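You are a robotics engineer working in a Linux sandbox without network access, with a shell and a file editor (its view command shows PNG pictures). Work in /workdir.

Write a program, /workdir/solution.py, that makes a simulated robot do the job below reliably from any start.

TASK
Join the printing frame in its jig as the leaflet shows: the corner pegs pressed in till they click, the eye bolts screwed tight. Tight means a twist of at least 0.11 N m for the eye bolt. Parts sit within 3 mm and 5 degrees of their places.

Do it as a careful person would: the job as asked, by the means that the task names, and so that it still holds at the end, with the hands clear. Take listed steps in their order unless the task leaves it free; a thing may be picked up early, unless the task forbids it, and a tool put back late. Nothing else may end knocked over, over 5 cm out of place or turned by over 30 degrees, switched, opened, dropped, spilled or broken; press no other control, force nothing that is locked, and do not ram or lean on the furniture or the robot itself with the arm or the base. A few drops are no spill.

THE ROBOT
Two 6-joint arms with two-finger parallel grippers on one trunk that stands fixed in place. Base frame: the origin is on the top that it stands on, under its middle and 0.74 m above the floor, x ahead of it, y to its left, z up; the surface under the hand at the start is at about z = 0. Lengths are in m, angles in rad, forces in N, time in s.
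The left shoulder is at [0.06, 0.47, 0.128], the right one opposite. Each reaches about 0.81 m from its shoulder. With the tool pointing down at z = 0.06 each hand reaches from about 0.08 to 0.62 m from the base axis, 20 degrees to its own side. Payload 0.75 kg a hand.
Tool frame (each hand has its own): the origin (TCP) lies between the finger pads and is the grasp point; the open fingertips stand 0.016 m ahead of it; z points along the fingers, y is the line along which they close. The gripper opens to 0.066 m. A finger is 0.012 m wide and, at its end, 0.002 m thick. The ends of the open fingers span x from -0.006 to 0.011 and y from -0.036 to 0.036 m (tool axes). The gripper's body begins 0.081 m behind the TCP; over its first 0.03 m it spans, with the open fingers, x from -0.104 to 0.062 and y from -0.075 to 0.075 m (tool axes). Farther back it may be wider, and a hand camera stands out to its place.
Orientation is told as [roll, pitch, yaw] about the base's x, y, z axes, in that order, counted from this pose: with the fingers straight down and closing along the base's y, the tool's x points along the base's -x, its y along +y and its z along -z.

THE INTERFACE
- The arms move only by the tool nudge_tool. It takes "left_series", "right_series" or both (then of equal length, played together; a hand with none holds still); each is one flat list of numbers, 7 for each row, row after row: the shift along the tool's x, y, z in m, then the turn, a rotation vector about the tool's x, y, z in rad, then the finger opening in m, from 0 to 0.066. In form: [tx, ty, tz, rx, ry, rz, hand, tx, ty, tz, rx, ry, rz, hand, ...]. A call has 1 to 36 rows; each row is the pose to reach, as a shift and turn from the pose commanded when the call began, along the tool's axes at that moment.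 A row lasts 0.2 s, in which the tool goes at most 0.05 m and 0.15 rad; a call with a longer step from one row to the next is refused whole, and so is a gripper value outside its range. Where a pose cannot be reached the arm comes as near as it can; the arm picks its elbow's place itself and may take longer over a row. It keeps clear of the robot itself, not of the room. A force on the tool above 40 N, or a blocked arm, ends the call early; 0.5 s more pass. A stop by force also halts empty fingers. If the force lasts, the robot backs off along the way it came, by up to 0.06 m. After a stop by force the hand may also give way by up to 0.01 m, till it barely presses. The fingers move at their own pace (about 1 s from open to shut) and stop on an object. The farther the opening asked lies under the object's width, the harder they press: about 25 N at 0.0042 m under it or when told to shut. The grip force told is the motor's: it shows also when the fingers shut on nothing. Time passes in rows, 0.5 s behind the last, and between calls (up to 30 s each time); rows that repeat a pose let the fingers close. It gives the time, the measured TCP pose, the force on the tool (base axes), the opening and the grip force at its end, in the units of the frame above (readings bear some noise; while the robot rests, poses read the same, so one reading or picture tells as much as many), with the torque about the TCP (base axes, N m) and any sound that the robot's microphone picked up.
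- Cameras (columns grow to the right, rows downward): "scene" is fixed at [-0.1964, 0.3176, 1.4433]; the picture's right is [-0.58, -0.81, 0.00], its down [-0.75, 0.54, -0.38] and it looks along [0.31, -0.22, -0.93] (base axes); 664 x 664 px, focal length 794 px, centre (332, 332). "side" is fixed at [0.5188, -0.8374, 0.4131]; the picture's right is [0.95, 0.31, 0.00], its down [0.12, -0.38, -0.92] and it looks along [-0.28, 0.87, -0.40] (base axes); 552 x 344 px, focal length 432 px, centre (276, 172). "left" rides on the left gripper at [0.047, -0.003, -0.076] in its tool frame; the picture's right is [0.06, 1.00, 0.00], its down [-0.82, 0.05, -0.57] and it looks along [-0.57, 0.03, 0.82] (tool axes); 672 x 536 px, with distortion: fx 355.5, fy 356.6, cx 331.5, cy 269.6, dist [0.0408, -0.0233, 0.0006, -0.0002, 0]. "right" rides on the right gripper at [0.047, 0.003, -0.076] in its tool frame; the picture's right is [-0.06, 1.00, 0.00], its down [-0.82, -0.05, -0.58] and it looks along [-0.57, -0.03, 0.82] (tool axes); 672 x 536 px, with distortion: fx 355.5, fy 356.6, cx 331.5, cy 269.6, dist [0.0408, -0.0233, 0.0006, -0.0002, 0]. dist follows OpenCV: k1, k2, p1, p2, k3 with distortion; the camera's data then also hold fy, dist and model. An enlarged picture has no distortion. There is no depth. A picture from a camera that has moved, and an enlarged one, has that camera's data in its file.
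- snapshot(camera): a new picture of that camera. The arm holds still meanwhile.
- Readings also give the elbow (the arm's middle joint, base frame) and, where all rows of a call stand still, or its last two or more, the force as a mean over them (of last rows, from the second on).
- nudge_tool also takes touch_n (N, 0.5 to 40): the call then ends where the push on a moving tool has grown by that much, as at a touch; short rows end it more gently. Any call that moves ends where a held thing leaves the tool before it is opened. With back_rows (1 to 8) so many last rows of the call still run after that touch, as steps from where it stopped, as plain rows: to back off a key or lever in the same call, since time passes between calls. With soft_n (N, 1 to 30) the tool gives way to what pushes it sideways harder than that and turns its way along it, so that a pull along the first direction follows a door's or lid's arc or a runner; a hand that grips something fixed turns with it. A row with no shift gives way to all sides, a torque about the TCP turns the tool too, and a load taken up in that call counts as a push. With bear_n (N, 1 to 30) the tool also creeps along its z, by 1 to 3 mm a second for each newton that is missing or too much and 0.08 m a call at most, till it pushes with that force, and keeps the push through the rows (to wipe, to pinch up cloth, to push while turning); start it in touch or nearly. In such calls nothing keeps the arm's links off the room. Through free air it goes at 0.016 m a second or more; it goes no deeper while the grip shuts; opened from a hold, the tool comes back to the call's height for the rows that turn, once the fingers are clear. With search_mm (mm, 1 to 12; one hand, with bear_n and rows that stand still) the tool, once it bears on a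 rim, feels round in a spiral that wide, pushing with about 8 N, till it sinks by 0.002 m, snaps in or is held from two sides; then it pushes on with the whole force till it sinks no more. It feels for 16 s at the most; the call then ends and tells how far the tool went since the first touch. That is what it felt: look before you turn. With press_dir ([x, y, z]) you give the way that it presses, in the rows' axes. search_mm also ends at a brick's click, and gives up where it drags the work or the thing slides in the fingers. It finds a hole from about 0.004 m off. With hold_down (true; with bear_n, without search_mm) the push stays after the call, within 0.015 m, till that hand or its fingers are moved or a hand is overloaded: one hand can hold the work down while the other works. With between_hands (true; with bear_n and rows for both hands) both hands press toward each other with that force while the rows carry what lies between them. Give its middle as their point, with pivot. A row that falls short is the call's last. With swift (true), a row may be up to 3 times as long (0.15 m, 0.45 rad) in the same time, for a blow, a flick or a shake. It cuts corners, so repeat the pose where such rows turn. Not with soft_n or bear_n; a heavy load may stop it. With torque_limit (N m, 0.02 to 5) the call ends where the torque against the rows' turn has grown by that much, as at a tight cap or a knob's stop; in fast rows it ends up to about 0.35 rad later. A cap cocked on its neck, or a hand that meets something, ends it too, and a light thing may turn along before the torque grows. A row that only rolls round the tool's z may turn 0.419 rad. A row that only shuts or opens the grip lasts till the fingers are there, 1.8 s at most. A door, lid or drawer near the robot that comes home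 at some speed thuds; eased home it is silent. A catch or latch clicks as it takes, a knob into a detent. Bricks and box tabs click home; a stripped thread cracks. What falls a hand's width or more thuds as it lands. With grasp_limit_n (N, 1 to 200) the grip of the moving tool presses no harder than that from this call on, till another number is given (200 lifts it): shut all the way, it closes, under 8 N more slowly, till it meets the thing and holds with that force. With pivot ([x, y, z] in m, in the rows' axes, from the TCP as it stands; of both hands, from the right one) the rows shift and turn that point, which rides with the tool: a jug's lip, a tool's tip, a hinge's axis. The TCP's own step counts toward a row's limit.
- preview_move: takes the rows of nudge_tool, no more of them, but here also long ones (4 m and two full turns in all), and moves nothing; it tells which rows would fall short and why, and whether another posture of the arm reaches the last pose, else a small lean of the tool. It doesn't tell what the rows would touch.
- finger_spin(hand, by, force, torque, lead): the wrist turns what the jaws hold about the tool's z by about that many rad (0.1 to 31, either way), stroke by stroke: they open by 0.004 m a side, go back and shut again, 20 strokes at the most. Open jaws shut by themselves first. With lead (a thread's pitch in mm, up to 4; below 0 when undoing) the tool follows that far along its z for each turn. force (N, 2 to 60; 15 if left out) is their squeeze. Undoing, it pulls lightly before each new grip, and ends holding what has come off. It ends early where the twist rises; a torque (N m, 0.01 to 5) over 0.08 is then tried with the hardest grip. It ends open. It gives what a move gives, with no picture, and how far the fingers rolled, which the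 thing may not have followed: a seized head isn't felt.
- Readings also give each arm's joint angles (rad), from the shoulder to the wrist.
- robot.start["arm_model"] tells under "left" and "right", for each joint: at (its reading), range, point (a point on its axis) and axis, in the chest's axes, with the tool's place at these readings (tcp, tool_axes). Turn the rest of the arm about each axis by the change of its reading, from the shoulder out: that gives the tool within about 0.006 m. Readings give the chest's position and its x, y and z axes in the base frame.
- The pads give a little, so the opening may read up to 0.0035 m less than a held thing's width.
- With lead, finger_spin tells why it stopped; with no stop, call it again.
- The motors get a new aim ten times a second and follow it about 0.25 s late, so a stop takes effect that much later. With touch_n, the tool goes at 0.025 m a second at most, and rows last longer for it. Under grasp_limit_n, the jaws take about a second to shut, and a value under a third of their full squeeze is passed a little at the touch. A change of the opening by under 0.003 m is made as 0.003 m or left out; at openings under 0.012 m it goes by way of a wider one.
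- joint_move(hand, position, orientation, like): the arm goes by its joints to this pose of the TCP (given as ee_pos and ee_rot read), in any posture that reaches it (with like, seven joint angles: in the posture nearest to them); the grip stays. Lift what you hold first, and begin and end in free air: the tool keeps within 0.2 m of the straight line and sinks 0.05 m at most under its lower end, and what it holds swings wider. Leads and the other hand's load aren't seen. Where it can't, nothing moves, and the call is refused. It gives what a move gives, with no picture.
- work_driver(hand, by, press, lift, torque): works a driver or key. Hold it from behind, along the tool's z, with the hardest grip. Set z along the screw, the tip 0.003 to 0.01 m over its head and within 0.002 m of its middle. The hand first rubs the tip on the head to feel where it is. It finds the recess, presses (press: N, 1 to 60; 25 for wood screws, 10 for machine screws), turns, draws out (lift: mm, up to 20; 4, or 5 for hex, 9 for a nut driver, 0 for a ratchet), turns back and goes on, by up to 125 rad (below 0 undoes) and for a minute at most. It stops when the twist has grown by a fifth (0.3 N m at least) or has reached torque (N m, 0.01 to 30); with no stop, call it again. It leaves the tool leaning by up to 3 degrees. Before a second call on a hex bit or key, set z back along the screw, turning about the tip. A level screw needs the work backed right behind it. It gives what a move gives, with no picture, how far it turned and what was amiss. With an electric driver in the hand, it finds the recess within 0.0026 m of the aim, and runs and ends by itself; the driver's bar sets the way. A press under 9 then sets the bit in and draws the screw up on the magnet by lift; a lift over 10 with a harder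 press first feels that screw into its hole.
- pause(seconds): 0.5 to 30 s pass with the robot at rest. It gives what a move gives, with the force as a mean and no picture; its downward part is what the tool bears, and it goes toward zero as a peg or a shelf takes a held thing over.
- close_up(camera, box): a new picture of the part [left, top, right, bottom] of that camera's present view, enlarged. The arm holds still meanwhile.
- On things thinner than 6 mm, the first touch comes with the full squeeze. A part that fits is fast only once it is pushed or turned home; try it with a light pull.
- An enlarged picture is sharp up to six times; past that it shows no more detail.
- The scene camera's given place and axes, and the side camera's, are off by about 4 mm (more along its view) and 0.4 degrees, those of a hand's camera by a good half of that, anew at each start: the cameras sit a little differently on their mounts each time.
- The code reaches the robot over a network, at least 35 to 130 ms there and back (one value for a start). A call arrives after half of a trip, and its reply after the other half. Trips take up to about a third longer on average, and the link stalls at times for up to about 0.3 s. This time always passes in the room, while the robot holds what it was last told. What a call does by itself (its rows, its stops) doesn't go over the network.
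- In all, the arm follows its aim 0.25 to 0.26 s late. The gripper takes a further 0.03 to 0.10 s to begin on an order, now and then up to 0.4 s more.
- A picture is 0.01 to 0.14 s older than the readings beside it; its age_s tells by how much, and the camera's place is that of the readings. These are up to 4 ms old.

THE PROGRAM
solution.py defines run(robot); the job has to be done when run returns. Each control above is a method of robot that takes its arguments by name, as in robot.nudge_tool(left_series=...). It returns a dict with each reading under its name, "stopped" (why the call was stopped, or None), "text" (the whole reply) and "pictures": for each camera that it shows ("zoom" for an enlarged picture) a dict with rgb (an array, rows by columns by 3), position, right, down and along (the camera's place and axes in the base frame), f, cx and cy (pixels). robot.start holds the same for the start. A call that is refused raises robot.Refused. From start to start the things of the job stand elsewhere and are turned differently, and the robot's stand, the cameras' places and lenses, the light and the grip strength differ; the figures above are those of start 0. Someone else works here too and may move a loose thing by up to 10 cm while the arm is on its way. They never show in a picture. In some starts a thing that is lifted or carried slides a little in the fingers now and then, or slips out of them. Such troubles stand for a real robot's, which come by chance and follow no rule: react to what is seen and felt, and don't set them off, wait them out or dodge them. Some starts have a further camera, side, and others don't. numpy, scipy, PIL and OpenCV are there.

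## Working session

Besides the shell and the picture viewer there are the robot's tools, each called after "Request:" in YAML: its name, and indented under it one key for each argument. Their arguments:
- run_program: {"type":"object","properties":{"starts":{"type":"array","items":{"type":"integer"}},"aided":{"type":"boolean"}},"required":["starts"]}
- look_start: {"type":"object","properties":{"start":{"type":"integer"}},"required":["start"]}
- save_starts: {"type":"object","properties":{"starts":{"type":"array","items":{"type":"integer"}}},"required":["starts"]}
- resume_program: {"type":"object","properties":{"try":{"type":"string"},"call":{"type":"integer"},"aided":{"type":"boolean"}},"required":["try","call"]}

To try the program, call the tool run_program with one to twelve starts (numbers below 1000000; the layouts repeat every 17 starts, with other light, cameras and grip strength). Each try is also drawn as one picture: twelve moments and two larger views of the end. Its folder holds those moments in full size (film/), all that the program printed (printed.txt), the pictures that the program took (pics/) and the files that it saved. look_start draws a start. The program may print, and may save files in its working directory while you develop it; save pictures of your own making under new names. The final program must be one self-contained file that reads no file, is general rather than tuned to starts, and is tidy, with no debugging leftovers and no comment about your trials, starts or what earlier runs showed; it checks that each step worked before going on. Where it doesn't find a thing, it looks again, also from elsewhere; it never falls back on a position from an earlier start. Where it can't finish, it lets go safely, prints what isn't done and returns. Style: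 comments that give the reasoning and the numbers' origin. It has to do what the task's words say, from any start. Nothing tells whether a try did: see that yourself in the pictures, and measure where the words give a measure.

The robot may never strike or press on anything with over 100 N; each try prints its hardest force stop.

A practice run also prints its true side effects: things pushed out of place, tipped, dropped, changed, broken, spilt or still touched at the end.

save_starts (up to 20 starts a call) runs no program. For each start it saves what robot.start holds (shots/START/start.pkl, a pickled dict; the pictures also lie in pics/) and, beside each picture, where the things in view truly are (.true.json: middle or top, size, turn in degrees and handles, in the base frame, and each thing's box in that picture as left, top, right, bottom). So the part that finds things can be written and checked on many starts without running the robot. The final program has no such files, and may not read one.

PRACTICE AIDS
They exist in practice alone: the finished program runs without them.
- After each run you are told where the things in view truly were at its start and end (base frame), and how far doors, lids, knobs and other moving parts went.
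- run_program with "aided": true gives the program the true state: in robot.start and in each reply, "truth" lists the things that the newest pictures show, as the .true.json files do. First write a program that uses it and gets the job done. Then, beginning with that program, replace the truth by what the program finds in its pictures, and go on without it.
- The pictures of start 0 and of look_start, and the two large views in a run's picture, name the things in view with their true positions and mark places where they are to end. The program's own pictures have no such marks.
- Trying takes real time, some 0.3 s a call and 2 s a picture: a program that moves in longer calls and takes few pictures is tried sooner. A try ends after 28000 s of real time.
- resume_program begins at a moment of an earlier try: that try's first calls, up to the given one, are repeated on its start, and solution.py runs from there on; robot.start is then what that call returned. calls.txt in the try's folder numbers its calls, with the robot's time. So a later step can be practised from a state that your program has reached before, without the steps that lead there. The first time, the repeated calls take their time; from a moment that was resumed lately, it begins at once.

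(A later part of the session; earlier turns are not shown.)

Request:
run_program:
  starts: [117,118,119,120,121,122,123,124,125,126,127,128]
  aided: true

```text
start 117: the program ran to its end; ended at 1729 s after 1321 calls; force stops 0; side effects: none; picture: runs/041_start117/film.png
truly, at the start (base frame, m): pale long bar middle [0.526, 0.427, 0.012], turned -121.0 degrees; dark long bar middle [0.256, 0.625, 0.012], turned -14.0 degrees; short bar middle [0.376, -0.063, 0.012], turned -34.0 degrees; short bar middle [0.168, -0.327, 0.012], turned -106.0 degrees; corner peg middle [0.156, -0.127, 0.008], turned 87.0 degrees; corner peg middle [0.29, -0.248, 0.008], turned -59.0 degrees; corner peg middle [0.12, -0.059, 0.008], turned 107.0 degrees; corner peg middle [0.329, -0.317, 0.008], turned -103.0 degrees; eye bolt middle [0.114, 0.33, 0.007], turned -118.0 degrees; eye bolt middle [0.389, 0.1, 0.019], turned -35.0 degrees; lid middle [0.62, -0.46, 0.081], turned -80.0 degrees; empty brown ink tub middle [0.62, -0.46, 0.041], turned -80.0 degrees; eye bolt holder middle [0.285, 0.52, 0.012], turned -90.0 degrees; peg holder middle [0.252, -0.212, 0.015], turned -78.0 degrees
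truly, at the end (base frame, m): pale long bar middle [0.209, 0.151, 0.024], turned 90.0 degrees; dark long bar middle [0.36, 0.149, 0.024], turned -90.0 degrees; short bar middle [0.285, 0.255, 0.024], turned 90.0 degrees; short bar middle [0.285, 0.044, 0.024], turned -90.0 degrees; corner peg middle [0.209, 0.256, 0.031], turned -81.0 degrees; corner peg middle [0.36, 0.044, 0.031], turned -52.0 degrees; corner peg middle [0.36, 0.254, 0.031], turned -164.0 degrees; corner peg middle [0.249, 0.038, 0.053], turned 98.0 degrees; eye bolt middle [0.114, 0.33, 0.007], turned -118.0 degrees; eye bolt middle [0.434, 0.115, 0.007], turned -43.0 degrees; eye bolt holder middle [0.285, 0.52, 0.012], turned -90.0 degrees; lid middle [0.62, -0.46, 0.081], turned -80.0 degrees; empty brown ink tub middle [0.62, -0.46, 0.041], turned -80.0 degrees; peg holder middle [0.252, -0.212, 0.015], turned -78.0 degrees
Setback: the fingers missed a peg.
Setback: the fingers missed a peg.
Setback: the fingers missed a peg.
Setback: a peg has tipped in the fingers.
Setback: the fingers missed a peg.
Setback: the fingers missed a peg.
Setback: the fingers missed a peg.
Setback: the fingers missed a peg.
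Setback: the fingers missed a peg.
Setback: the fingers missed a peg.
Setback: the fingers missed a peg.
Setback: the fingers missed a peg.
Setback: the fingers missed a peg.
Setback: a peg has slipped from the fingers.
Setback: the fingers missed a peg.
Setback: the near right peg doesn't stand in its hole.
Not done: near right peg, left eye bolt, right eye bolt.
calls [1220] cpu 131

start 118: the program ran to its end; ended at 2617 s after 2133 calls; force stops 0; side effects: none; picture: runs/041_start118/film.png
truly, at the start (base frame, m): pale long bar middle [0.309, 0.363, 0.012], turned 0.0 degrees; dark long bar middle [0.465, 0.433, 0.012], turned 175.0 degrees; short bar middle [0.262, -0.097, 0.012], turned -90.0 degrees; short bar middle [0.123, -0.297, 0.012], turned 95.0 degrees; corner peg middle [0.421, -0.204, 0.008], turned 85.0 degrees; corner peg middle [0.241, -0.275, 0.008], turned -114.0 degrees; corner peg middle [0.435, 0.032, 0.008], turned 153.0 degrees; corner peg middle [0.362, -0.303, 0.008], turned 88.0 degrees; eye bolt middle [0.387, 0.566, 0.007], turned 39.0 degrees; eye bolt middle [0.348, 0.195, 0.019], turned 149.0 degrees; peg holder middle [0.285, -0.22, 0.015], turned -90.0 degrees; eye bolt holder middle [0.285, 0.52, 0.012], turned -90.0 degrees; frame leaflet middle [0.601, 0.168, 0.133], turned -90.0 degrees
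truly, at the end (base frame, m): pale long bar middle [0.21, 0.151, 0.024], turned 90.0 degrees; dark long bar middle [0.36, 0.151, 0.024], turned 89.0 degrees; short bar middle [0.286, 0.256, 0.024], turned 90.0 degrees; short bar middle [0.284, 0.046, 0.024], turned 90.0 degrees; corner peg middle [0.21, 0.256, 0.031], turned -115.0 degrees; corner peg middle [0.358, 0.046, 0.031], turned 168.0 degrees; corner peg middle [0.361, 0.256, 0.031], turned 96.0 degrees; corner peg middle [0.209, 0.046, 0.031], turned 96.0 degrees; eye bolt middle [0.359, 0.101, 0.046], turned 0.0 degrees; eye bolt middle [0.36, 0.201, 0.046], turned -1.0 degrees; eye bolt holder middle [0.285, 0.52, 0.012], turned -90.0 degrees; lid middle [0.62, -0.46, 0.081], turned -80.0 degrees; peg holder middle [0.285, -0.22, 0.015], turned -90.0 degrees; empty brown ink tub middle [0.62, -0.46, 0.041], turned -80.0 degrees; frame leaflet middle [0.601, 0.168, 0.133], turned -90.0 degrees
Setback: a dark bar won't go into the jig.
Setback: a dark bar won't go into the jig.
Setback: a dark bar won't go into the jig.
Setback: a bolt had to be drawn into the open.
Setback: a bolt had to be drawn into the open.
Setback: a bolt had to be drawn into the open.
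Setback: a short bar won't go into the jig.
Setback: a peg has slipped from the fingers.
Setback: a bolt has slipped from the fingers.
Setback: a bolt has slipped from the fingers.
The frame is joined.
calls [1885] cpu 378

start 119: the program ran to its end; ended at 1500 s after 1062 calls; force stops 0; side effects: none; picture: runs/041_start119/film.png
truly, at the start (base frame, m): pale long bar middle [0.223, 0.27, 0.012], turned 6.0 degrees; dark long bar middle [0.315, 0.394, 0.012], turned 0.0 degrees; short bar middle [0.297, -0.387, 0.012], turned -95.0 degrees; short bar middle [0.297, -0.127, 0.012], turned 55.0 degrees; corner peg middle [0.407, -0.278, 0.008], turned -36.0 degrees; corner peg middle [0.414, -0.03, 0.008], turned 23.0 degrees; corner peg middle [0.13, -0.183, 0.008], turned -117.0 degrees; corner peg middle [0.302, -0.218, 0.008], turned 6.0 degrees; eye bolt middle [0.325, 0.518, 0.007], turned -46.0 degrees; eye bolt middle [0.268, 0.337, 0.007], turned -46.0 degrees; peg holder middle [0.285, -0.27, 0.015], turned -90.0 degrees; frame leaflet middle [0.574, 0.197, 0.133], turned -84.0 degrees; eye bolt holder middle [0.251, 0.482, 0.012], turned -68.0 degrees; lid middle [0.62, -0.51, 0.081], turned -80.0 degrees
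truly, at the end (base frame, m): pale long bar middle [0.21, 0.1, 0.024], turned 90.0 degrees; dark long bar middle [0.36, 0.101, 0.024], turned 90.0 degrees; short bar middle [0.285, -0.005, 0.024], turned 90.0 degrees; short bar middle [0.286, 0.205, 0.024], turned -90.0 degrees; corner peg middle [0.21, -0.005, 0.031], turned -126.0 degrees; corner peg middle [0.361, 0.206, 0.031], turned 157.0 degrees; corner peg middle [0.21, 0.205, 0.031], turned -90.0 degrees; corner peg middle [0.36, -0.004, 0.031], turned 177.0 degrees; eye bolt middle [0.36, 0.051, 0.046], turned 1.0 degrees; eye bolt middle [0.361, 0.151, 0.046], turned 163.0 degrees; eye bolt holder middle [0.25, 0.481, 0.012], turned -68.0 degrees; peg holder middle [0.285, -0.271, 0.015], turned -90.0 degrees; lid middle [0.62, -0.51, 0.081], turned -80.0 degrees; empty brown ink tub middle [0.62, -0.51, 0.041], turned -80.0 degrees; frame leaflet middle [0.574, 0.197, 0.133], turned -84.0 degrees
Setback: a bolt has slipped from the fingers.
The frame is joined.
calls [1008] cpu 154

start 120: the program ran to its end; ended at 1353 s after 958 calls; force stops 0; side effects: none; picture: runs/041_start120/film.png
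truly, at the start (base frame, m): pale long bar middle [0.227, 0.207, 0.012], turned 179.0 degrees; dark long bar middle [0.272, 0.298, 0.012], turned 6.0 degrees; short bar middle [0.365, -0.206, 0.012], turned -92.0 degrees; short bar middle [0.279, -0.273, 0.012], turned -99.0 degrees; corner peg middle [0.196, -0.148, 0.008], turned 42.0 degrees; corner peg middle [0.474, -0.381, 0.008], turned -36.0 degrees; corner peg middle [0.213, -0.108, 0.014], turned -178.0 degrees; corner peg middle [0.229, -0.16, 0.008], turned -108.0 degrees; eye bolt middle [0.291, -0.072, 0.019], turned 26.0 degrees; eye bolt middle [0.285, 0.446, 0.007], turned 160.0 degrees; peg holder middle [0.335, -0.37, 0.015], turned -90.0 degrees; frame leaflet middle [0.581, -0.008, 0.133], turned -89.0 degrees; eye bolt holder middle [0.335, 0.37, 0.012], turned -90.0 degrees
truly, at the end (base frame, m): pale long bar middle [0.26, 0.0, 0.024], turned 90.0 degrees; dark long bar middle [0.41, -0.001, 0.024], turned -91.0 degrees; short bar middle [0.336, 0.105, 0.024], turned 90.0 degrees; short bar middle [0.334, -0.105, 0.024], turned -90.0 degrees; corner peg middle [0.26, 0.105, 0.031], turned -55.0 degrees; corner peg middle [0.259, -0.105, 0.031], turned 126.0 degrees; corner peg middle [0.411, 0.104, 0.031], turned -164.0 degrees; corner peg middle [0.409, -0.106, 0.031], turned -145.0 degrees; eye bolt middle [0.41, 0.049, 0.046], turned 120.0 degrees; eye bolt middle [0.409, -0.051, 0.046], turned 0.0 degrees; peg holder middle [0.335, -0.37, 0.015], turned -90.0 degrees; eye bolt holder middle [0.335, 0.37, 0.012], turned -90.0 degrees; lid middle [0.67, -0.61, 0.081], turned -80.0 degrees; empty brown ink tub middle [0.67, -0.61, 0.041], turned -80.0 degrees
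The frame is joined.
calls [951] cpu 118

start 121: the program ran to its end; ended at 2102 s after 1383 calls; force stops 0; side effects: none; picture: runs/041_start121/film.png
truly, at the start (base frame, m): pale long bar middle [0.234, 0.162, 0.012], turned 176.0 degrees; dark long bar middle [0.305, 0.246, 0.012], turned -2.0 degrees; short bar middle [0.143, -0.202, 0.012], turned -114.0 degrees; short bar middle [0.03, -0.316, 0.012], turned 77.0 degrees; corner peg middle [0.328, -0.288, 0.008], turned -31.0 degrees; corner peg middle [0.281, -0.463, 0.008], turned 77.0 degrees; corner peg middle [0.455, -0.376, 0.008], turned -99.0 degrees; corner peg middle [0.324, -0.471, 0.008], turned 143.0 degrees; eye bolt middle [0.393, 0.195, 0.007], turned -83.0 degrees; eye bolt middle [0.317, 0.097, 0.015], turned 153.0 degrees; peg holder middle [0.285, -0.42, 0.015], turned -90.0 degrees; frame leaflet middle [0.583, -0.116, 0.133], turned -87.0 degrees; eye bolt holder middle [0.285, 0.32, 0.012], turned -90.0 degrees
truly, at the end (base frame, m): pale long bar middle [0.209, -0.05, 0.024], turned 90.0 degrees; dark long bar middle [0.359, -0.051, 0.024], turned -90.0 degrees; short bar middle [0.285, 0.055, 0.024], turned -90.0 degrees; short bar middle [0.284, -0.155, 0.024], turned -90.0 degrees; corner peg middle [0.36, 0.054, 0.032], turned -171.0 degrees; corner peg middle [0.209, -0.155, 0.031], turned 112.0 degrees; corner peg middle [0.209, 0.055, 0.031], turned 169.0 degrees; corner peg middle [0.359, -0.156, 0.031], turned 138.0 degrees; eye bolt middle [0.359, -0.101, 0.046], turned 44.0 degrees; eye bolt middle [0.36, -0.001, 0.046], turned 0.0 degrees; peg holder middle [0.285, -0.42, 0.015], turned -90.0 degrees; eye bolt holder middle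 [0.285, 0.32, 0.012], turned -90.0 degrees; lid middle [0.62, -0.66, 0.081], turned -80.0 degrees; empty brown ink tub middle [0.62, -0.66, 0.041], turned -80.0 degrees; frame leaflet middle [0.583, -0.116, 0.133], turned -87.0 degrees
Setback: a bolt isn't where it was.
Setback: a bolt isn't where it was.
Setback: a bolt isn't where it was.
Setback: a pale bar isn't where it was.
Setback: a bolt isn't where it was.
Setback: a bolt had to be drawn into the open.
Setback: a short bar has slipped from the fingers.
Setback: the right arm was stopped: stopped (right hand): the arm was blocked (hand on the robot's body); the commanded pose is now the measured one.
Setback: a peg has tipped in the fingers.
The frame is joined.
calls [1282] cpu 331

start 122: the program ran to its end; ended at 1476 s after 1116 calls; force stops 0; side effects: none; picture: runs/041_start122/film.png
truly, at the start (base frame, m): pale long bar middle [0.318, 0.215, 0.012], turned -1.0 degrees; dark long bar middle [0.335, 0.292, 0.012], turned 11.0 degrees; short bar middle [0.101, -0.287, 0.012], turned 79.0 degrees; short bar middle [0.47, -0.274, 0.012], turned 81.0 degrees; corner peg middle [0.381, -0.179, 0.008], turned -150.0 degrees; corner peg middle [0.299, -0.182, 0.008], turned -80.0 degrees; corner peg middle [0.333, -0.433, 0.008], turned -125.0 degrees; corner peg middle [0.427, -0.464, 0.008], turned -17.0 degrees; eye bolt middle [0.279, 0.158, 0.009], turned 54.0 degrees; eye bolt middle [0.349, -0.026, 0.019], turned -2.0 degrees; peg holder middle [0.335, -0.37, 0.015], turned -90.0 degrees; frame leaflet middle [0.589, 0.02, 0.133], turned -91.0 degrees; eye bolt holder middle [0.335, 0.37, 0.012], turned -90.0 degrees
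truly, at the end (base frame, m): pale long bar middle [0.26, 0.001, 0.024], turned 90.0 degrees; dark long bar middle [0.41, 0.001, 0.024], turned 89.0 degrees; short bar middle [0.334, -0.104, 0.024], turned 90.0 degrees; short bar middle [0.335, 0.106, 0.024], turned -90.0 degrees; corner peg middle [0.411, 0.106, 0.031], turned -78.0 degrees; corner peg middle [0.261, 0.106, 0.031], turned -50.0 degrees; corner peg middle [0.409, -0.104, 0.031], turned 139.0 degrees; corner peg middle [0.259, -0.104, 0.031], turned 124.0 degrees; eye bolt middle [0.409, -0.049, 0.046], turned 61.0 degrees; eye bolt middle [0.41, 0.051, 0.046], turned 164.0 degrees; peg holder middle [0.335, -0.37, 0.015], turned -90.0 degrees; eye bolt holder middle [0.335, 0.37, 0.012], turned -90.0 degrees; lid middle [0.67, -0.61, 0.081], turned -80.0 degrees; empty brown ink tub middle [0.67, -0.61, 0.041], turned -80.0 degrees
The frame is joined.
calls [1010] cpu 130

start 123: the program ran to its end; ended at 1799 s after 1349 calls; force stops 0; side effects: none; picture: runs/041_start123/film.png
truly, at the start (base frame, m): pale long bar middle [0.187, 0.095, 0.012], turned -172.0 degrees; dark long bar middle [0.52, 0.189, 0.012], turned -6.0 degrees; short bar middle [0.173, -0.294, 0.012], turned -142.0 degrees; short bar middle [0.449, -0.357, 0.012], turned 1.0 degrees; corner peg middle [0.392, -0.327, 0.008], turned 67.0 degrees; corner peg middle [0.218, -0.477, 0.008], turned 169.0 degrees; corner peg middle [0.27, -0.571, 0.008], turned -106.0 degrees; corner peg middle [0.311, -0.323, 0.008], turned -45.0 degrees; eye bolt middle [0.433, 0.277, 0.007], turned -131.0 degrees; eye bolt middle [0.428, 0.061, 0.011], turned 0.0 degrees; eye bolt holder middle [0.335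, 0.27, 0.012], turned -90.0 degrees; peg holder middle [0.331, -0.504, 0.015], turned -92.0 degrees; frame leaflet middle [0.611, -0.183, 0.133], turned -90.0 degrees
truly, at the end (base frame, m): pale long bar middle [0.259, -0.1, 0.024], turned 90.0 degrees; dark long bar middle [0.409, -0.101, 0.024], turned -90.0 degrees; short bar middle [0.335, 0.004, 0.024], turned 90.0 degrees; short bar middle [0.334, -0.206, 0.024], turned -90.0 degrees; corner peg middle [0.41, 0.004, 0.031], turned -54.0 degrees; corner peg middle [0.408, -0.206, 0.031], turned 57.0 degrees; corner peg middle [0.259, -0.205, 0.031], turned 99.0 degrees; corner peg middle [0.259, 0.005, 0.031], turned 157.0 degrees; eye bolt middle [0.409, -0.151, 0.046], turned 45.0 degrees; eye bolt middle [0.41, -0.051, 0.046], turned 44.0 degrees; peg holder middle [0.332, -0.505, 0.015], turned -91.0 degrees; eye bolt holder middle [0.335, 0.27, 0.012], turned -90.0 degrees; frame leaflet middle [0.612, -0.183, 0.133], turned -90.0 degrees; lid middle [0.67, -0.71, 0.081], turned -80.0 degrees
Setback: the pale long bar has come to lie beside its place.
Setback: a short bar isn't where it was.
Setback: a peg had to be drawn into the open.
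Setback: a peg had to be drawn into the open.
The frame is joined.
calls [1279] cpu 167

start 124: the program ran to its end; ended at 2199 s after 1499 calls; force stops 0; side effects: none; picture: runs/041_start124/film.png
truly, at the start (base frame, m): pale long bar middle [0.362, 0.29, 0.012], turned -2.0 degrees; dark long bar middle [0.371, 0.389, 0.012], turned -11.0 degrees; short bar middle [0.474, 0.036, 0.012], turned -176.0 degrees; short bar middle [0.158, -0.332, 0.012], turned -103.0 degrees; corner peg middle [0.204, 0.054, 0.008], turned -77.0 degrees; corner peg middle [0.352, -0.133, 0.008], turned 67.0 degrees; corner peg middle [0.128, -0.197, 0.008], turned 12.0 degrees; corner peg middle [0.376, -0.337, 0.008], turned 33.0 degrees; eye bolt middle [0.397, 0.053, 0.019], turned 118.0 degrees; eye bolt middle [0.209, 0.174, 0.009], turned 172.0 degrees; peg holder middle [0.217, -0.219, 0.015], turned -82.0 degrees; eye bolt holder middle [0.335, 0.47, 0.012], turned -90.0 degrees; frame leaflet middle [0.634, 0.058, 0.133], turned -95.0 degrees
truly, at the end (base frame, m): pale long bar middle [0.26, 0.1, 0.024], turned 90.0 degrees; dark long bar middle [0.41, 0.099, 0.024], turned 90.0 degrees; short bar middle [0.336, 0.205, 0.024], turned -90.0 degrees; short bar middle [0.334, -0.006, 0.024], turned -90.0 degrees; corner peg middle [0.411, 0.204, 0.031], turned 104.0 degrees; corner peg middle [0.261, 0.205, 0.032], turned -102.0 degrees; corner peg middle [0.26, -0.005, 0.031], turned -159.0 degrees; corner peg middle [0.409, -0.006, 0.031], turned 155.0 degrees; eye bolt middle [0.41, 0.149, 0.046], turned -59.0 degrees; eye bolt middle [0.41, 0.049, 0.046], turned 0.0 degrees; eye bolt holder middle [0.335, 0.47, 0.012],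 turned -90.0 degrees; peg holder middle [0.217, -0.219, 0.015], turned -82.0 degrees; lid middle [0.67, -0.51, 0.081], turned -80.0 degrees; empty brown ink tub middle [0.67, -0.51, 0.041], turned -80.0 degrees
Setback: a short bar has slipped from the fingers.
Setback: a short bar won't go into the jig.
Setback: a bolt has slipped from the fingers.
Setback: a bolt isn't where it was.
Setback: a bolt isn't where it was.
Setback: a bolt isn't where it was.
The frame is joined.
calls [1444] cpu 246

start 125: the program ran to its end; ended at 1575 s after 954 calls; force stops 0; side effects: none; picture: runs/041_start125/film.png
truly, at the start (base frame, m): pale long bar middle [0.303, 0.221, 0.012], turned -1.0 degrees; dark long bar middle [0.262, 0.278, 0.012], turned -2.0 degrees; short bar middle [0.178, -0.192, 0.012], turned -101.0 degrees; short bar middle [0.467, -0.266, 0.012], turned -119.0 degrees; corner peg middle [0.289, -0.43, 0.008], turned -157.0 degrees; corner peg middle [0.321, -0.171, 0.008], turned 123.0 degrees; corner peg middle [0.187, -0.267, 0.008], turned 12.0 degrees; corner peg middle [0.406, -0.165, 0.008], turned -20.0 degrees; eye bolt middle [0.446, 0.389, 0.007], turned -99.0 degrees; eye bolt middle [0.359, 0.427, 0.007], turned 46.0 degrees; peg holder middle [0.335, -0.37, 0.015], turned -90.0 degrees; frame leaflet middle [0.576, 0.114, 0.133], turned -90.0 degrees; eye bolt holder middle [0.335, 0.37, 0.012], turned -90.0 degrees
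truly, at the end (base frame, m): pale long bar middle [0.262, 0.114, 0.039], turned 87.0 degrees; dark long bar middle [0.411, 0.104, 0.038], turned -93.0 degrees; short bar middle [0.341, 0.214, 0.05], turned -94.0 degrees; short bar middle [0.331, 0.005, 0.026], turned -94.0 degrees; corner peg middle [0.257, 0.009, 0.034], turned 140.0 degrees; corner peg middle [0.267, 0.217, 0.058], turned -150.0 degrees; corner peg middle [0.406, -0.001, 0.033], turned 121.0 degrees; corner peg middle [0.416, 0.208, 0.057], turned -110.0 degrees; eye bolt middle [0.414, 0.151, 0.071], turned 13.0 degrees; eye bolt middle [0.359, 0.427, 0.007], turned 46.0 degrees; peg holder middle [0.335, -0.37, 0.015], turned -90.0 degrees; eye bolt holder middle [0.335, 0.37, 0.012], turned -90.0 degrees; lid middle [0.67, -0.61, 0.081], turned -80.0 degrees; empty brown ink tub middle [0.67, -0.61, 0.041], turned -80.0 degrees; frame leaflet middle [0.576, 0.114, 0.133], turned -90.0 degrees
Setback: a short bar has slipped from the fingers.
Setback: a bolt has slipped from the fingers.
Setback: a bolt isn't where it was.
Setback: a bolt isn't where it was.
Setback: a bolt isn't where it was.
Setback: a bolt isn't where it was.
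Setback: a bolt isn't where it was.
Setback: a bolt isn't where it was.
Setback: a bolt had to be drawn into the open.
Setback: a bolt isn't where it was.
Setback: a bolt isn't where it was.
Setback: a bolt isn't where it was.
Setback: a bolt isn't where it was.
Not done: left eye bolt, right eye bolt.
calls [928] cpu 219

start 126: the program ran to its end; ended at 1554 s after 1147 calls; force stops 0; side effects: none; picture: runs/041_start126/film.png
truly, at the start (base frame, m): pale long bar middle [0.225, 0.202, 0.012], turned 171.0 degrees; dark long bar middle [0.226, 0.29, 0.012], turned 170.0 degrees; short bar middle [0.134, -0.146, 0.012], turned 82.0 degrees; short bar middle [0.232, -0.254, 0.012], turned -65.0 degrees; corner peg middle [0.481, -0.197, 0.008], turned -38.0 degrees; corner peg middle [0.396, -0.324, 0.008], turned -56.0 degrees; corner peg middle [0.355, -0.452, 0.008], turned 134.0 degrees; corner peg middle [0.444, -0.312, 0.008], turned -167.0 degrees; eye bolt middle [0.411, 0.03, 0.019], turned 16.0 degrees; eye bolt middle [0.44, 0.434, 0.007], turned -57.0 degrees; frame leaflet middle [0.585, 0.102, 0.133], turned -84.0 degrees; peg holder middle [0.335, -0.37, 0.015], turned -90.0 degrees; eye bolt holder middle [0.335, 0.37, 0.012], turned -90.0 degrees
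truly, at the end (base frame, m): pale long bar middle [0.26, 0.0, 0.024], turned 90.0 degrees; dark long bar middle [0.41, 0.001, 0.024], turned 89.0 degrees; short bar middle [0.336, 0.105, 0.024], turned -90.0 degrees; short bar middle [0.334, -0.105, 0.024], turned -90.0 degrees; corner peg middle [0.411, 0.106, 0.031], turned -86.0 degrees; corner peg middle [0.26, 0.105, 0.031], turned -52.0 degrees; corner peg middle [0.259, -0.105, 0.031], turned 142.0 degrees; corner peg middle [0.409, -0.104, 0.031], turned 137.0 degrees; eye bolt middle [0.41, 0.051, 0.046], turned 119.0 degrees; eye bolt middle [0.409, -0.049, 0.046], turned -2.0 degrees; peg holder middle [0.335, -0.37, 0.015], turned -90.0 degrees; eye bolt holder middle [0.335, 0.37, 0.012], turned -90.0 degrees; lid middle [0.67, -0.61, 0.081], turned -80.0 degrees; empty brown ink tub middle [0.67, -0.61, 0.041], turned -80.0 degrees
Setback: a short bar has slipped from the fingers.
Setback: a bolt has slipped from the fingers.
Setback: a bolt has slipped from the fingers.
The frame is joined.
calls [1117] cpu 85

start 127: the program ran to its end; ended at 1884 s after 1300 calls; force stops 0; side effects: none; picture: runs/041_start127/film.png
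truly, at the start (base frame, m): pale long bar middle [0.319, 0.221, 0.012], turned 4.0 degrees; dark long bar middle [0.364, 0.291, 0.012], turned -1.0 degrees; short bar middle [0.127, -0.168, 0.012], turned -127.0 degrees; short bar middle [0.439, -0.258, 0.012], turned -110.0 degrees; corner peg middle [0.496, -0.138, 0.008], turned 36.0 degrees; corner peg middle [0.203, -0.346, 0.008], turned 95.0 degrees; corner peg middle [0.406, -0.381, 0.008], turned 40.0 degrees; corner peg middle [0.422, -0.466, 0.008], turned -100.0 degrees; eye bolt middle [0.334, 0.1, 0.019], turned 86.0 degrees; eye bolt middle [0.4, 0.444, 0.007], turned 32.0 degrees; peg holder middle [0.39, -0.346, 0.015], turned -89.0 degrees; frame leaflet middle [0.634, 0.058, 0.133], turned -93.0 degrees; eye bolt holder middle [0.335, 0.37, 0.012], turned -90.0 degrees
truly, at the end (base frame, m): pale long bar middle [0.26, 0.0, 0.024], turned 90.0 degrees; dark long bar middle [0.41, 0.0, 0.024], turned -91.0 degrees; short bar middle [0.335, 0.105, 0.024], turned 90.0 degrees; short bar middle [0.334, -0.105, 0.024], turned -90.0 degrees; corner peg middle [0.411, 0.105, 0.031], turned 99.0 degrees; corner peg middle [0.26, 0.105, 0.031], turned -109.0 degrees; corner peg middle [0.408, -0.105, 0.031], turned 122.0 degrees; corner peg middle [0.259, -0.105, 0.031], turned -148.0 degrees; eye bolt middle [0.41, 0.05, 0.046], turned 44.0 degrees; eye bolt middle [0.409, -0.05, 0.046], turned -2.0 degrees; eye bolt holder middle [0.335, 0.37, 0.012], turned -90.0 degrees; peg holder middle [0.39, -0.346, 0.015], turned -89.0 degrees; lid middle [0.67, -0.61, 0.081], turned -80.0 degrees; empty brown ink tub middle [0.67, -0.61, 0.041], turned -80.0 degrees
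Setback: a short bar isn't where it was.
Setback: a peg has tipped in the fingers.
Setback: a peg has tipped in the fingers.
The frame is joined.
calls [1245] cpu 136

start 128: the program ran to its end; ended at 1421 s after 1082 calls; force stops 0; side effects: none; picture: runs/041_start128/film.png
truly, at the start (base frame, m): pale long bar middle [0.118, 0.153, 0.012], turned -6.0 degrees; dark long bar middle [0.307, 0.26, 0.012], turned 0.0 degrees; short bar middle [0.508, -0.348, 0.012], turned 36.0 degrees; short bar middle [0.221, -0.297, 0.012], turned 169.0 degrees; corner peg middle [0.118, -0.206, 0.008], turned -72.0 degrees; corner peg middle [0.159, -0.35, 0.008], turned -136.0 degrees; corner peg middle [0.359, -0.28, 0.008], turned 0.0 degrees; corner peg middle [0.393, -0.504, 0.008], turned -31.0 degrees; eye bolt middle [0.173, 0.364, 0.007], turned -78.0 degrees; eye bolt middle [0.423, 0.048, 0.007], turned -52.0 degrees; frame leaflet middle [0.576, 0.049, 0.133], turned -94.0 degrees; eye bolt holder middle [0.285, 0.32, 0.012], turned -90.0 degrees; peg holder middle [0.285, -0.42, 0.015], turned -90.0 degrees
truly, at the end (base frame, m): pale long bar middle [0.209, -0.05, 0.024], turned -90.0 degrees; dark long bar middle [0.359, -0.051, 0.024], turned -90.0 degrees; short bar middle [0.284, -0.155, 0.024], turned -90.0 degrees; short bar middle [0.284, 0.055, 0.024], turned 90.0 degrees; corner peg middle [0.209, 0.055, 0.031], turned -53.0 degrees; corner peg middle [0.359, -0.156, 0.031], turned 144.0 degrees; corner peg middle [0.36, 0.054, 0.032], turned 176.0 degrees; corner peg middle [0.209, -0.155, 0.031], turned 128.0 degrees; eye bolt middle [0.359, -0.101, 0.046], turned 45.0 degrees; eye bolt middle [0.359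, -0.001, 0.046], turned 180.0 degrees; peg holder middle [0.285, -0.42, 0.015], turned -90.0 degrees; eye bolt holder middle [0.285, 0.32, 0.012], turned -90.0 degrees; lid middle [0.62, -0.66, 0.081], turned -80.0 degrees; empty brown ink tub middle [0.62, -0.66, 0.041], turned -80.0 degrees
Setback: the fingers missed a bolt.
The frame is joined.
calls [964] cpu 112
```

```bash
cd /workdir/dev; cat lg; cat vs.py; cat spy.py | head -150; wc -l ../runs/041_start117/log.txt
```

```text
#!/bin/bash
grep -v -e ' step ' -e innov -e ' travel ' /workdir/runs/*$1/log.txt | sed 's/  */ /g' | cut -c1-${2:-200}
import sys,cv2,numpy as np,glob
ims=[]
for a in sys.argv[1:]:
    if 'start' in a: run=glob.glob('/workdir/runs/*'+a)[0];continue
    lo,hi=(a.split('-')*2)[:2] if '-' in a else (a,a)
    for k in range(int(lo),int(hi)+1):
        im=cv2.imread(run+'/v/%03d.jpg'%k)
        if im is not None: ims.append(im)
c=min(5,len(ims))
while len(ims)%c: ims.append(ims[0]*0)
cv2.imwrite('/tmp/a.png',np.vstack([np.hstack(ims[i:i+c]) for i in range(0,len(ims),c)]))
"""dev logging: spy.install(globals(), robot)"""
import sys,time,pickle,os,traceback
import numpy as np,cv2
np.set_printoptions(suppress=True,precision=1,linewidth=200)
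F=None;N=[0];STATE={}
def log(*a):
    print(*a,file=F,flush=True)
def install(G,robot,keep=True):
    global F
    F=open('log.txt','w');os.makedirs('v',exist_ok=True)
    globals().update({k:v for k,v in G.items() if not k.startswith('__') and k not in('run','log')})
    calls=[0];state=STATE;state['G']=G
    for name in('nudge_tool','joint_move','snapshot','close_up','pause','finger_spin'):
        def w(f=getattr(robot,name),name=name):
            def g(**k):
                r=f(**k);calls[0]+=1
                if r.get('truth'): state['truth']=r['truth'];state.setdefault('all',{}).update({(t['name'],tuple(t.get('centre',()))):t for t in r['truth']})
                t=[l for l in r['text'].split('\n') if not l.startswith(('left_','right_','clock','chest','left joints allow','right joints allow'))]
                t=' '.join(t)
                if name not in('snapshot','close_up') and (r['stopped'] or any(x in t.lower() for x in('heard','sound','click','thud','crack','slid','slip'))): log('    TEXT#%d'%calls[0],t[:400])
                return r
            return g
        try: setattr(robot,name,w())
        except Exception as e: log('nowrap',e)
    def wrap_(cls,name,after=None,before=None):
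        if not hasattr(cls,name): return
        f=getattr(cls,name)
        def g(*a,**k):
            c=before(*a,**k) if before else None
            r=f(*a,**k)
            if after: after(r,c,*a,**k)
            return r
        setattr(cls,name,g)
    wrap_(Arm,'step',lambda r,c,s,T,free=True,push=0:log('      #%d %s'%(calls[0],'push%.0f'%push if push else 'step'),s.side[0],'z%.1f'%(T[2,3]*1e3),gap(T,s.hand)*1e3,'F',s.read('force'),'M%.0f'%(s.read('wrist_torque')[2]*100),'w%.1f'%(s.width*1e3),'' if free else '*'))
    wrap_(Arm,'learn',before=lambda s,c,n:log('    innov',s.side,gap(s.hand@s.mount,c)*1e3))
    wrap_(Arm,'grip',lambda r,c,s,o,**k:log('    #%d grip %.1f -> %.1f'%(calls[0],o*1e3,r*1e3),s.read('gripper_force'),'moved',gap(c,s.hand)*1e3),lambda s,*a,**k:s.hand)
    wrap_(Arm,'lower',lambda r,c,s,*a,**k:log('    lower left %.1f'%(r*1e3)))
    wrap_(Arm,'travel',before=lambda s,T,*a,**k:log('    #%d travel'%calls[0],s.side,T[:3,3]*1e3,'tilt %.2f'%tilt_of(T)))
    wrap_(Lookout,'views',lambda r,c,*a,**k:state.update(views=r))
    def shot(tag,shape,T,T0,arm):
        vs=state['views'];N[0]+=1;im=np.vstack([overlay(v,shape,T,300,1.25) for v in vs])
        cv2.putText(im,'%d %s'%(N[0],tag),(3,14),0,.45,(255,255,0));cv2.imwrite('v/%03d.jpg'%N[0],im[...,::-1])
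        if keep: pickle.dump(dict(tag=tag,views=[(cv2.imencode('.png',v.rgb)[1],cv2.imencode('.png',v.hidden)[1],v.focal,v.centre,v.T) for v in vs],T=T,T0=T0,H=arm.hand,w=arm.width),open('v/%03d.pkl'%N[0],'wb'))
        return N[0]
    for c in(Shape,Peg,EyeBolt): wrap_(c,'fit',lambda r,c,*a,**k:state.update(merit=r[1:],best=max(r[1],state.get('best',0)),n=state.get('n',0)+1))
    wrap_(EyeBolt,'fit_held',lambda r,c,*a,**k:state.update(merit=r[1:],n=state.get('n',0)+1))
    def examine(s,arm,t,*a,f=Handler.examine,**k):
        T0=t.T;state['n']=0
        try: return f(s,arm,t,*a,**k)
        finally: log('  examine',t.kind,gap(T0@shift(t.shape.middle),t.T@shift(t.shape.middle))*1e3,'merit %.2f/%.2f'%(t.merit,state['merit'][0]),'nv',len(t.views),'askew'*bool(t.askew),'n',state['n'],'v',shot('ex '+t.kind,t.shape,t.T,T0,arm))
    Handler.examine=examine
    def confirm(s,arm,p,f=Job.confirm):
        t=p.thing;T0=t.T;state['best']=0
        try: return f(s,arm,p)
        finally: log('  confirm',gap(T0,t.T)*1e3,'z%.1f'%(t.T[2,3]*1e3),'merit %.2f'%state['best'],'v',shot('cf '+t.kind,t.shape,t.T,T0,arm))
    Job.confirm=confirm
    wrap_(Job,'sight_hole',lambda r,c,s,p,*a:log('  hole',gap(c,p.T)[:2]*1e3),lambda s,p,*a:p.T)
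    def pre(s,arm,*a): state['n']=0;return arm.in_hand
    wrap_(Handler,'check_hold',lambda r,g,s,arm,*a:log('  in hand',gap(np.eye(4),arm.in_hand@inv(g))*1e3,'merit %.2f %.2f'%state['merit'],'n',state['n'],'v',shot('in '+arm.held.kind,arm.held.shape,arm.hand@arm.in_hand,arm.hand@g,arm)),pre)
    JF=open('joints.txt','w')
    wrap_(Arm,'step',lambda r,c,s,T,free=True,push=0:print(int(s.side=='left'),int(free),*['%.5f'%x for x in np.r_[c,s.true.solve(T),s.aim,s.q,s.chain.joints(s.read('joint angles')),s.trim.ravel(),s.read('force'),s.read('wrist_torque')]],file=JF,flush=True),lambda s,*a,**k:np.r_[s.q,s.aim])
    def truth(kind,p):
        n={'pale bar':'pale long bar','dark bar':'dark long bar','peg':'corner peg','bolt':'eye bolt'}.get(kind,kind)
        c=[t for t in state.get('truth',[]) if t['name']==n]
        if c: t=min(c,key=lambda t:norm(np.array(t['centre'])-p));return np.array(t['centre'])*1e3,(np.array(t['centre'])-p)*1e3,t.get('yaw'),t.get('tilt')
    wrap_(Handler,'take',lambda h,c,s,t,*a:log(' took',h.arm.side,h.width,'tilts %.2f %.2f'%(tilt_of(t.T@h.grasp),tilt_of(h.goal@h.grasp)),'to',h.goal[:3,3]*1e3),lambda s,t,*a:log(' #%d TAKE'%calls[0],t.kind,t.middle*1e3,'cpu %.0f'%time.process_time()))
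    for n in('seat_bar','let_go','lay_down','lay_bar','set_small','press','recount','screw','stand_up','insert','put_aside','search','coax','drag','hover'):
        wrap_(Job,n,before=lambda *a,n=n,**k:log(' #%d %s'%(calls[0],n.upper()),getattr(a[1],'name','') if len(a)>1 else ''))
    def recover(s,f=Job.recover):
        if state.pop('skip',0): return
        checkpoint(s,'recover');f(s)
        for t in s.room.things: log('    thing',t.kind,t.middle*1e3,'%.2f'%t.merit,t.mounted,truth(t.kind,t.middle))
    Job.recover=recover
    wrap_(Job,'set_small',before=lambda s,p:p.name in('far left peg','left eye bolt') and checkpoint(s,'work'))
    wrap_(Arm,'feel',lambda r,c,s,*a,**k:log('    bear',gap(c,s.hand)*1e3),lambda s,*a,**k:s.hand)
    wrap_(Arm,'send',lambda r,c,s,*a,**k:'torque_limit' in k and log('      #%d turn %.2f'%(calls[0],s.q[5]),'F',s.read('force'),'M',s.read('wrist_torque')*100,'w%.1f'%(s.width*1e3)))
    def keep_plan(v,c,s):
        state['plans']=state.get('plans',0)+1;pickle.dump(dict(views=[(cv2.imencode('.jpg',v.rgb,[1,97])[1],cv2.imencode('.png',v.hidden)[1],v.focal,v.centre,v.T)],truth=dict(state.get('all',{}))),open('plan%d.pkl'%state['plans'],'wb'))
    wrap_(Lookout,'survey',keep_plan,lambda s:state.update(all={}))
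    def sb(s,*a): Exception.__init__(s,*a);log('#%d SETBACK'%calls[0],*a,'@',' < '.join(f.name for f in traceback.extract_stack()[::-1] if f.name not in('g','sb','examine','tb'))[:70])
    Setback.__init__=sb
    for n in('recover','prepare','work','inspect'):
        def tb(s,f=getattr(Job,n)):
            try: return f(s)
            except Setback: raise
            except Exception: log('SETBACK CRASH',traceback.format_exc());raise
        setattr(Job,n,tb)
    def ins(s,f=Job.inspect):
        F0=G['fit_edges']
        def fe(sh,T0,*a,**k): r=F0(sh,T0,*a,**k);log('  final',gap(T0,r[0])[:2]*1e3,carry(inv(s.room.jig.T),r[0][:3,3])*1e3,'%.2f %.2f'%(r[1]/.6,r[2]));return r
        G['fit_edges']=fe
        try: f(s)
        finally: G['fit_edges']=F0
    Job.inspect=ins
    state['calls']=calls;state['truthof']=truth
    return state
def overlay(view,shape,T,size=400,pad=1.15,gamma=.7):
    if hasattr(shape,'faces'): a,shape=shape.faces[shape.quarter(T)];T=T@a
    m=carry(T,shape.middle);c=view.project(m);r=shape.radius*pad*view.scale(m)
    if r>330 and shape.radius>.05: r=336;c=np.array([336,268.])
    k=size/2/r
    M=np.array([[k,0,size/2-k*c[0]],[0,k,size/2-k*c[1]]])
    im=cv2.warpAffine(view.rgb,M,(size,size),flags=cv2.INTER_CUBIC);im=(255*(im/255.)**gamma).astype('u1')
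    hid=cv2.warpAffine(view.hidden,M,(size,size),flags=0)>0;im[hid,2]=np.minimum(im[hid,2].astype(int)+40,255)
    if 0: s=shape.skins[FINE];e=s[abs((unit(s[:,3:])*unit(carry(inv(T),view.eye)-s[:,:3])).sum(1))<.13][::3]
    else: e=shape.edges(carry(inv(T),view.eye))
    for u in np.clip((view.project(carry(T,e[:,:3]))-c)*k+size/2,-99,999): cv2.circle(im,(int(u[0]*16),int(u[1]*16)),14,(255,0,0),-1,cv2.LINE_AA,4)
    return im

def save(G,job,robot,name):
    class P(pickle.Pickler):
        def persistent_id(s,o):
            if o is robot: return ('robot',0)
            if isinstance(o,type) and o.__name__ in G and o.__module__==G['Arm'].__module__: return ('cls',o.__name__)
            if isinstance(o,G['Shape']): return ('shape',[k for k,v in G['SHAPES'].items() if v is o][0])
    P(open(name,'wb')).dump(job);log('CHECKPOINT',name,STATE['calls'])
def load(G,robot,name):
    class U(pickle.Unpickler):
        def persistent_load(s,p): return robot if p[0]=='robot' else G[p[1]] if p[0]=='cls' else G['SHAPES'][p[1]]
    return U(open(name,'rb')).load()
def key(r): return r['left_ee_pos'][1]+r['right_ee_pos'][1]+r['clock']/100
def checkpoint(job,*todo):
    r=job.robot.pause(seconds=.5);save(STATE['G'],(job,todo),job.robot,'ck_%.4f.pkl'%key(r));
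1305 ../runs/041_start117/log.txt
```

```bash
cd /workdir/dev; ./lg 041_start117 150 | grep -v -e 'thing ' -e CHECKP -e PUT_ASIDE -e RECOUNT -e SEARCH | awk '/near right peg/{f=1} f' | head -120
```

```text
 #699 SET_SMALL near right peg
 #699 TAKE peg [ 323.7 -320.7 9.1] cpu 76
 examine peg [ 0.5 -0.2 -0.9 9.5 -2.8 14.2] merit 1.11/1.11 nv 2 n 4 v 48
 lower left 0.4
 #712 grip 0.0 -> 0.1 26.3 moved [-0.8 3.3 0.7 -0.9 -3.8 12.1]
 #713 grip 32.0 -> 31.9 0.1 moved [ 0.1 0. -0. 1.7 -1.3 -1.4]
#713 SETBACK the fingers missed a peg @ take < fetch < set_small < work < run < run < <module> < _run_code < _
 #740 SET_SMALL near right peg
 #740 TAKE peg [ 315.1 -320.8 9.1] cpu 80
 examine peg [ 0.5 -0.2 -0.8 10.4 -12.4 10.5] merit 1.15/1.15 nv 3 n 4 v 49
 lower left 0.2
 #751 grip 0.0 -> 0.1 25.6 moved [ 1.5 -1.4 -0.3 -7.6 -5.7 0.3]
 #752 grip 32.0 -> 31.9 0.0 moved [-0.5 -0.3 -1.2 -2.5 1.9 0.6]
#752 SETBACK the fingers missed a peg @ take < fetch < set_small < work < run < run < <module> < _run_code < _
 #779 SET_SMALL near right peg
 #779 TAKE peg [ 307.4 -321.3 9.1] cpu 84
 examine peg [ 0.4 -0.3 -1.3 0.6 12.8 -2.6] merit 1.22/1.22 nv 3 n 4 v 50
 lower left -0.4
 #793 grip 0.0 -> 0.1 25.4 moved [ 0.7 0.4 0.2 0.4 -3.9 -5.7]
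 #794 grip 32.0 -> 31.9 0.1 moved [ 0.1 -0. 0.2 0. 0. 0. ]
#794 SETBACK the fingers missed a peg @ take < fetch < set_small < work < run < run < <module> < _run_code < _
 #821 SET_SMALL near right peg
 #821 TAKE peg [ 301.3 -319.9 9.1] cpu 88
 examine peg [ 0.5 -0.4 -1.4 8.7 15.2 -3.6] merit 1.19/1.19 nv 3 n 4 v 51
 lower left -0.3
 #832 grip 0.0 -> 0.1 25.8 moved [-0. -0.4 -0.5 -3.6 3.5 -5.4]
 #833 grip 32.0 -> 31.9 0.0 moved [-0.2 0. -0.1 1. 1.7 -2. ]
#833 SETBACK the fingers missed a peg @ take < fetch < set_small < work < run < run < <module> < _run_code < _
 #860 SET_SMALL near right peg
 #860 TAKE peg [ 303. -277.8 9.1] cpu 92
 examine peg [ 0.7 -0.3 -1.4 0.5 -3.5 -3.3] merit 1.20/1.20 nv 3 n 4 v 52
 lower left 0.4
 #873 grip 0.0 -> 0.1 25.6 moved [ 0.4 0.3 0.3 4.3 -2.2 -3.1]
 #874 grip 32.0 -> 31.9 0.1 moved [ 0.3 0.4 0.4 -1.9 -2.4 4.1]
#874 SETBACK the fingers missed a peg @ take < fetch < set_small < work < run < run < <module> < _run_code < _
 #901 SET_SMALL near right peg
 #901 TAKE peg [ 313.8 -281.6 9.1] cpu 96
 examine peg [ 0.6 -0.4 -1.2 -45.6 -4.2 -5.6] merit 1.03/1.03 nv 2 n 9 v 53
 lower left 0.8
 #916 grip 0.0 -> 0.1 25.8 moved [-0.5 0.5 0.2 0. 0. 2. ]
 #917 grip 32.0 -> 31.9 0.0 moved [ 0.2 0.1 0.1 0.6 -1.4 1.2]
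#917 SETBACK the fingers missed a peg @ take < fetch < set_small < work < run < run < <module> < _run_code < _
 #944 SET_SMALL near right peg
 #944 TAKE peg [ 310. -304.8 9.2] cpu 101
 examine peg [ 0.4 -0.3 -1.4 -1.2 7.4 -5.6] merit 1.17/1.17 nv 3 n 4 v 54
 lower left -0.2
 #961 grip 0.0 -> 0.1 25.7 moved [ 3.6 1.6 1.2 4.6 -8.4 -0.4]
 #962 grip 32.0 -> 31.9 0.1 moved [-0.1 0. -0.2 -0. -0. -0. ]
#962 SETBACK the fingers missed a peg @ take < fetch < set_small < work < run < run < <module> < _run_code < _
 #989 SET_SMALL near right peg
 #989 TAKE peg [ 306.9 -306.7 9.2] cpu 105
 examine peg [ 0.4 -0.3 -1.4 -0.2 10.2 1.9] merit 1.19/1.19 nv 3 n 4 v 55
 lower left -0.1
 #1006 grip 0.0 -> 0.1 25.6 moved [ 0.2 0.6 1.7 6.8 -3.3 3.8]
 #1007 grip 32.0 -> 31.9 0.0 moved [-0.1 -0.1 -0. -2.6 0.1 0.6]
#1007 SETBACK the fingers missed a peg @ take < fetch < set_small < work < run < run < <module> < _run_code < _
 #1034 SET_SMALL near right peg
 #1034 TAKE peg [ 301.7 -301.8 9.1] cpu 109
 examine peg [ 0.4 -0.3 -1.4 8.5 7.1 0.5] merit 1.20/1.20 nv 3 n 4 v 56
 lower left -0.3
 #1045 grip 0.0 -> 0.1 25.9 moved [-0.4 -0.2 0. 0.6 2.5 -0.8]
 #1046 grip 32.0 -> 31.9 0.0 moved [-0.1 0.2 -1.1 -3.2 -2.3 -0.1]
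#1046 SETBACK the fingers missed a peg @ take < fetch < set_small < work < run < run < <module> < _run_code < _
 #1073 SET_SMALL near right peg
 #1073 TAKE peg [ 302.8 -294. 9.2] cpu 113
 examine peg [ 0.4 -0.4 -0.8 0.5 -0.1 1. ] merit 1.06/1.06 nv 3 n 9 v 57
 lower left -0.4
 #1087 grip 0.0 -> 15.3 33.3 moved [-0. 0. 0.1 0.9 3.1 -1.6]
 #1091 grip 0.0 -> 0.1 25.8 moved [ 0.1 0. 0.1 0. -0. 0. ]
 #1116 SET_SMALL near right peg
 #1116 TAKE peg [ 335.1 -341.2 9.1] cpu 118
 examine peg [ 0.6 -0.4 -1.4 5.4 17.4 -4.5] merit 1.19/1.19 nv 3 n 4 v 58
 lower left -0.3
 #1133 grip 0.0 -> 0.1 25.7 moved [ 0.4 -0.8 0.2 -0. -0. -1. ]
 #1134 grip 32.0 -> 31.9 0.2 moved [0. 0. 0. 0. 0. 0.]
#1134 SETBACK the fingers missed a peg @ take < fetch < set_small < work < run < run < <module> < _run_code < _
 #1161 SET_SMALL near right peg
 #1161 TAKE peg [ 330.7 -333.7 9.1] cpu 122
 examine peg [ 0.5 -0.4 -1.4 7.5 8.8 4.2] merit 1.21/1.21 nv 3 n 4 v 59
 lower left -0.8
 #1176 grip 0.0 -> 15.3 33.2 moved [0.4 0.5 0.2 0. 0. 1. ]
 took right 0.018 tilts 0.66 0.70 to [207.5 43.7 21. ]
 in hand [ -1.4 -2.4 2.8 -23.5 50.2 14.6] merit 1.17 0.69 n 23 v 60
 hole [-0.7 -0.9]
 #1182 INSERT 
 lower left 14.9
 bear [-9.9 0.2 -1.4 -4.2 -2. 13.6]
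 in hand [ -2.8 -0.3 0.9 -17.6 -288.7 11.8] merit 0.86 0.74 n 24 v 61
 in hand [ -0. -0.2 0. -8.5 -10.4 4.7] merit 1.05 0.75 n 3 v 62
 hole [0. 0.]
 #1200 INSERT 
 lower left 13.1
#1206 SETBACK a peg has slipped from the fingers @ call < send < feel < insert < set_small < work < run < run < <module> 
 #1206 LET_GO 
 #1207 grip 28.0 -> 28.2 0.1 moved [ 0.4 -0.2 0.3 -1.7 -1.1 1.1]
 #1210 PRESS near right peg
#1216 SETBACK the near right peg doesn't stand in its hole @ confirm < confirm < press < work < run < run < <module> < _run_code < 
 confirm [0. 0. 0. 0. 0. 0.] z29.1 merit 0.21 v 63
```

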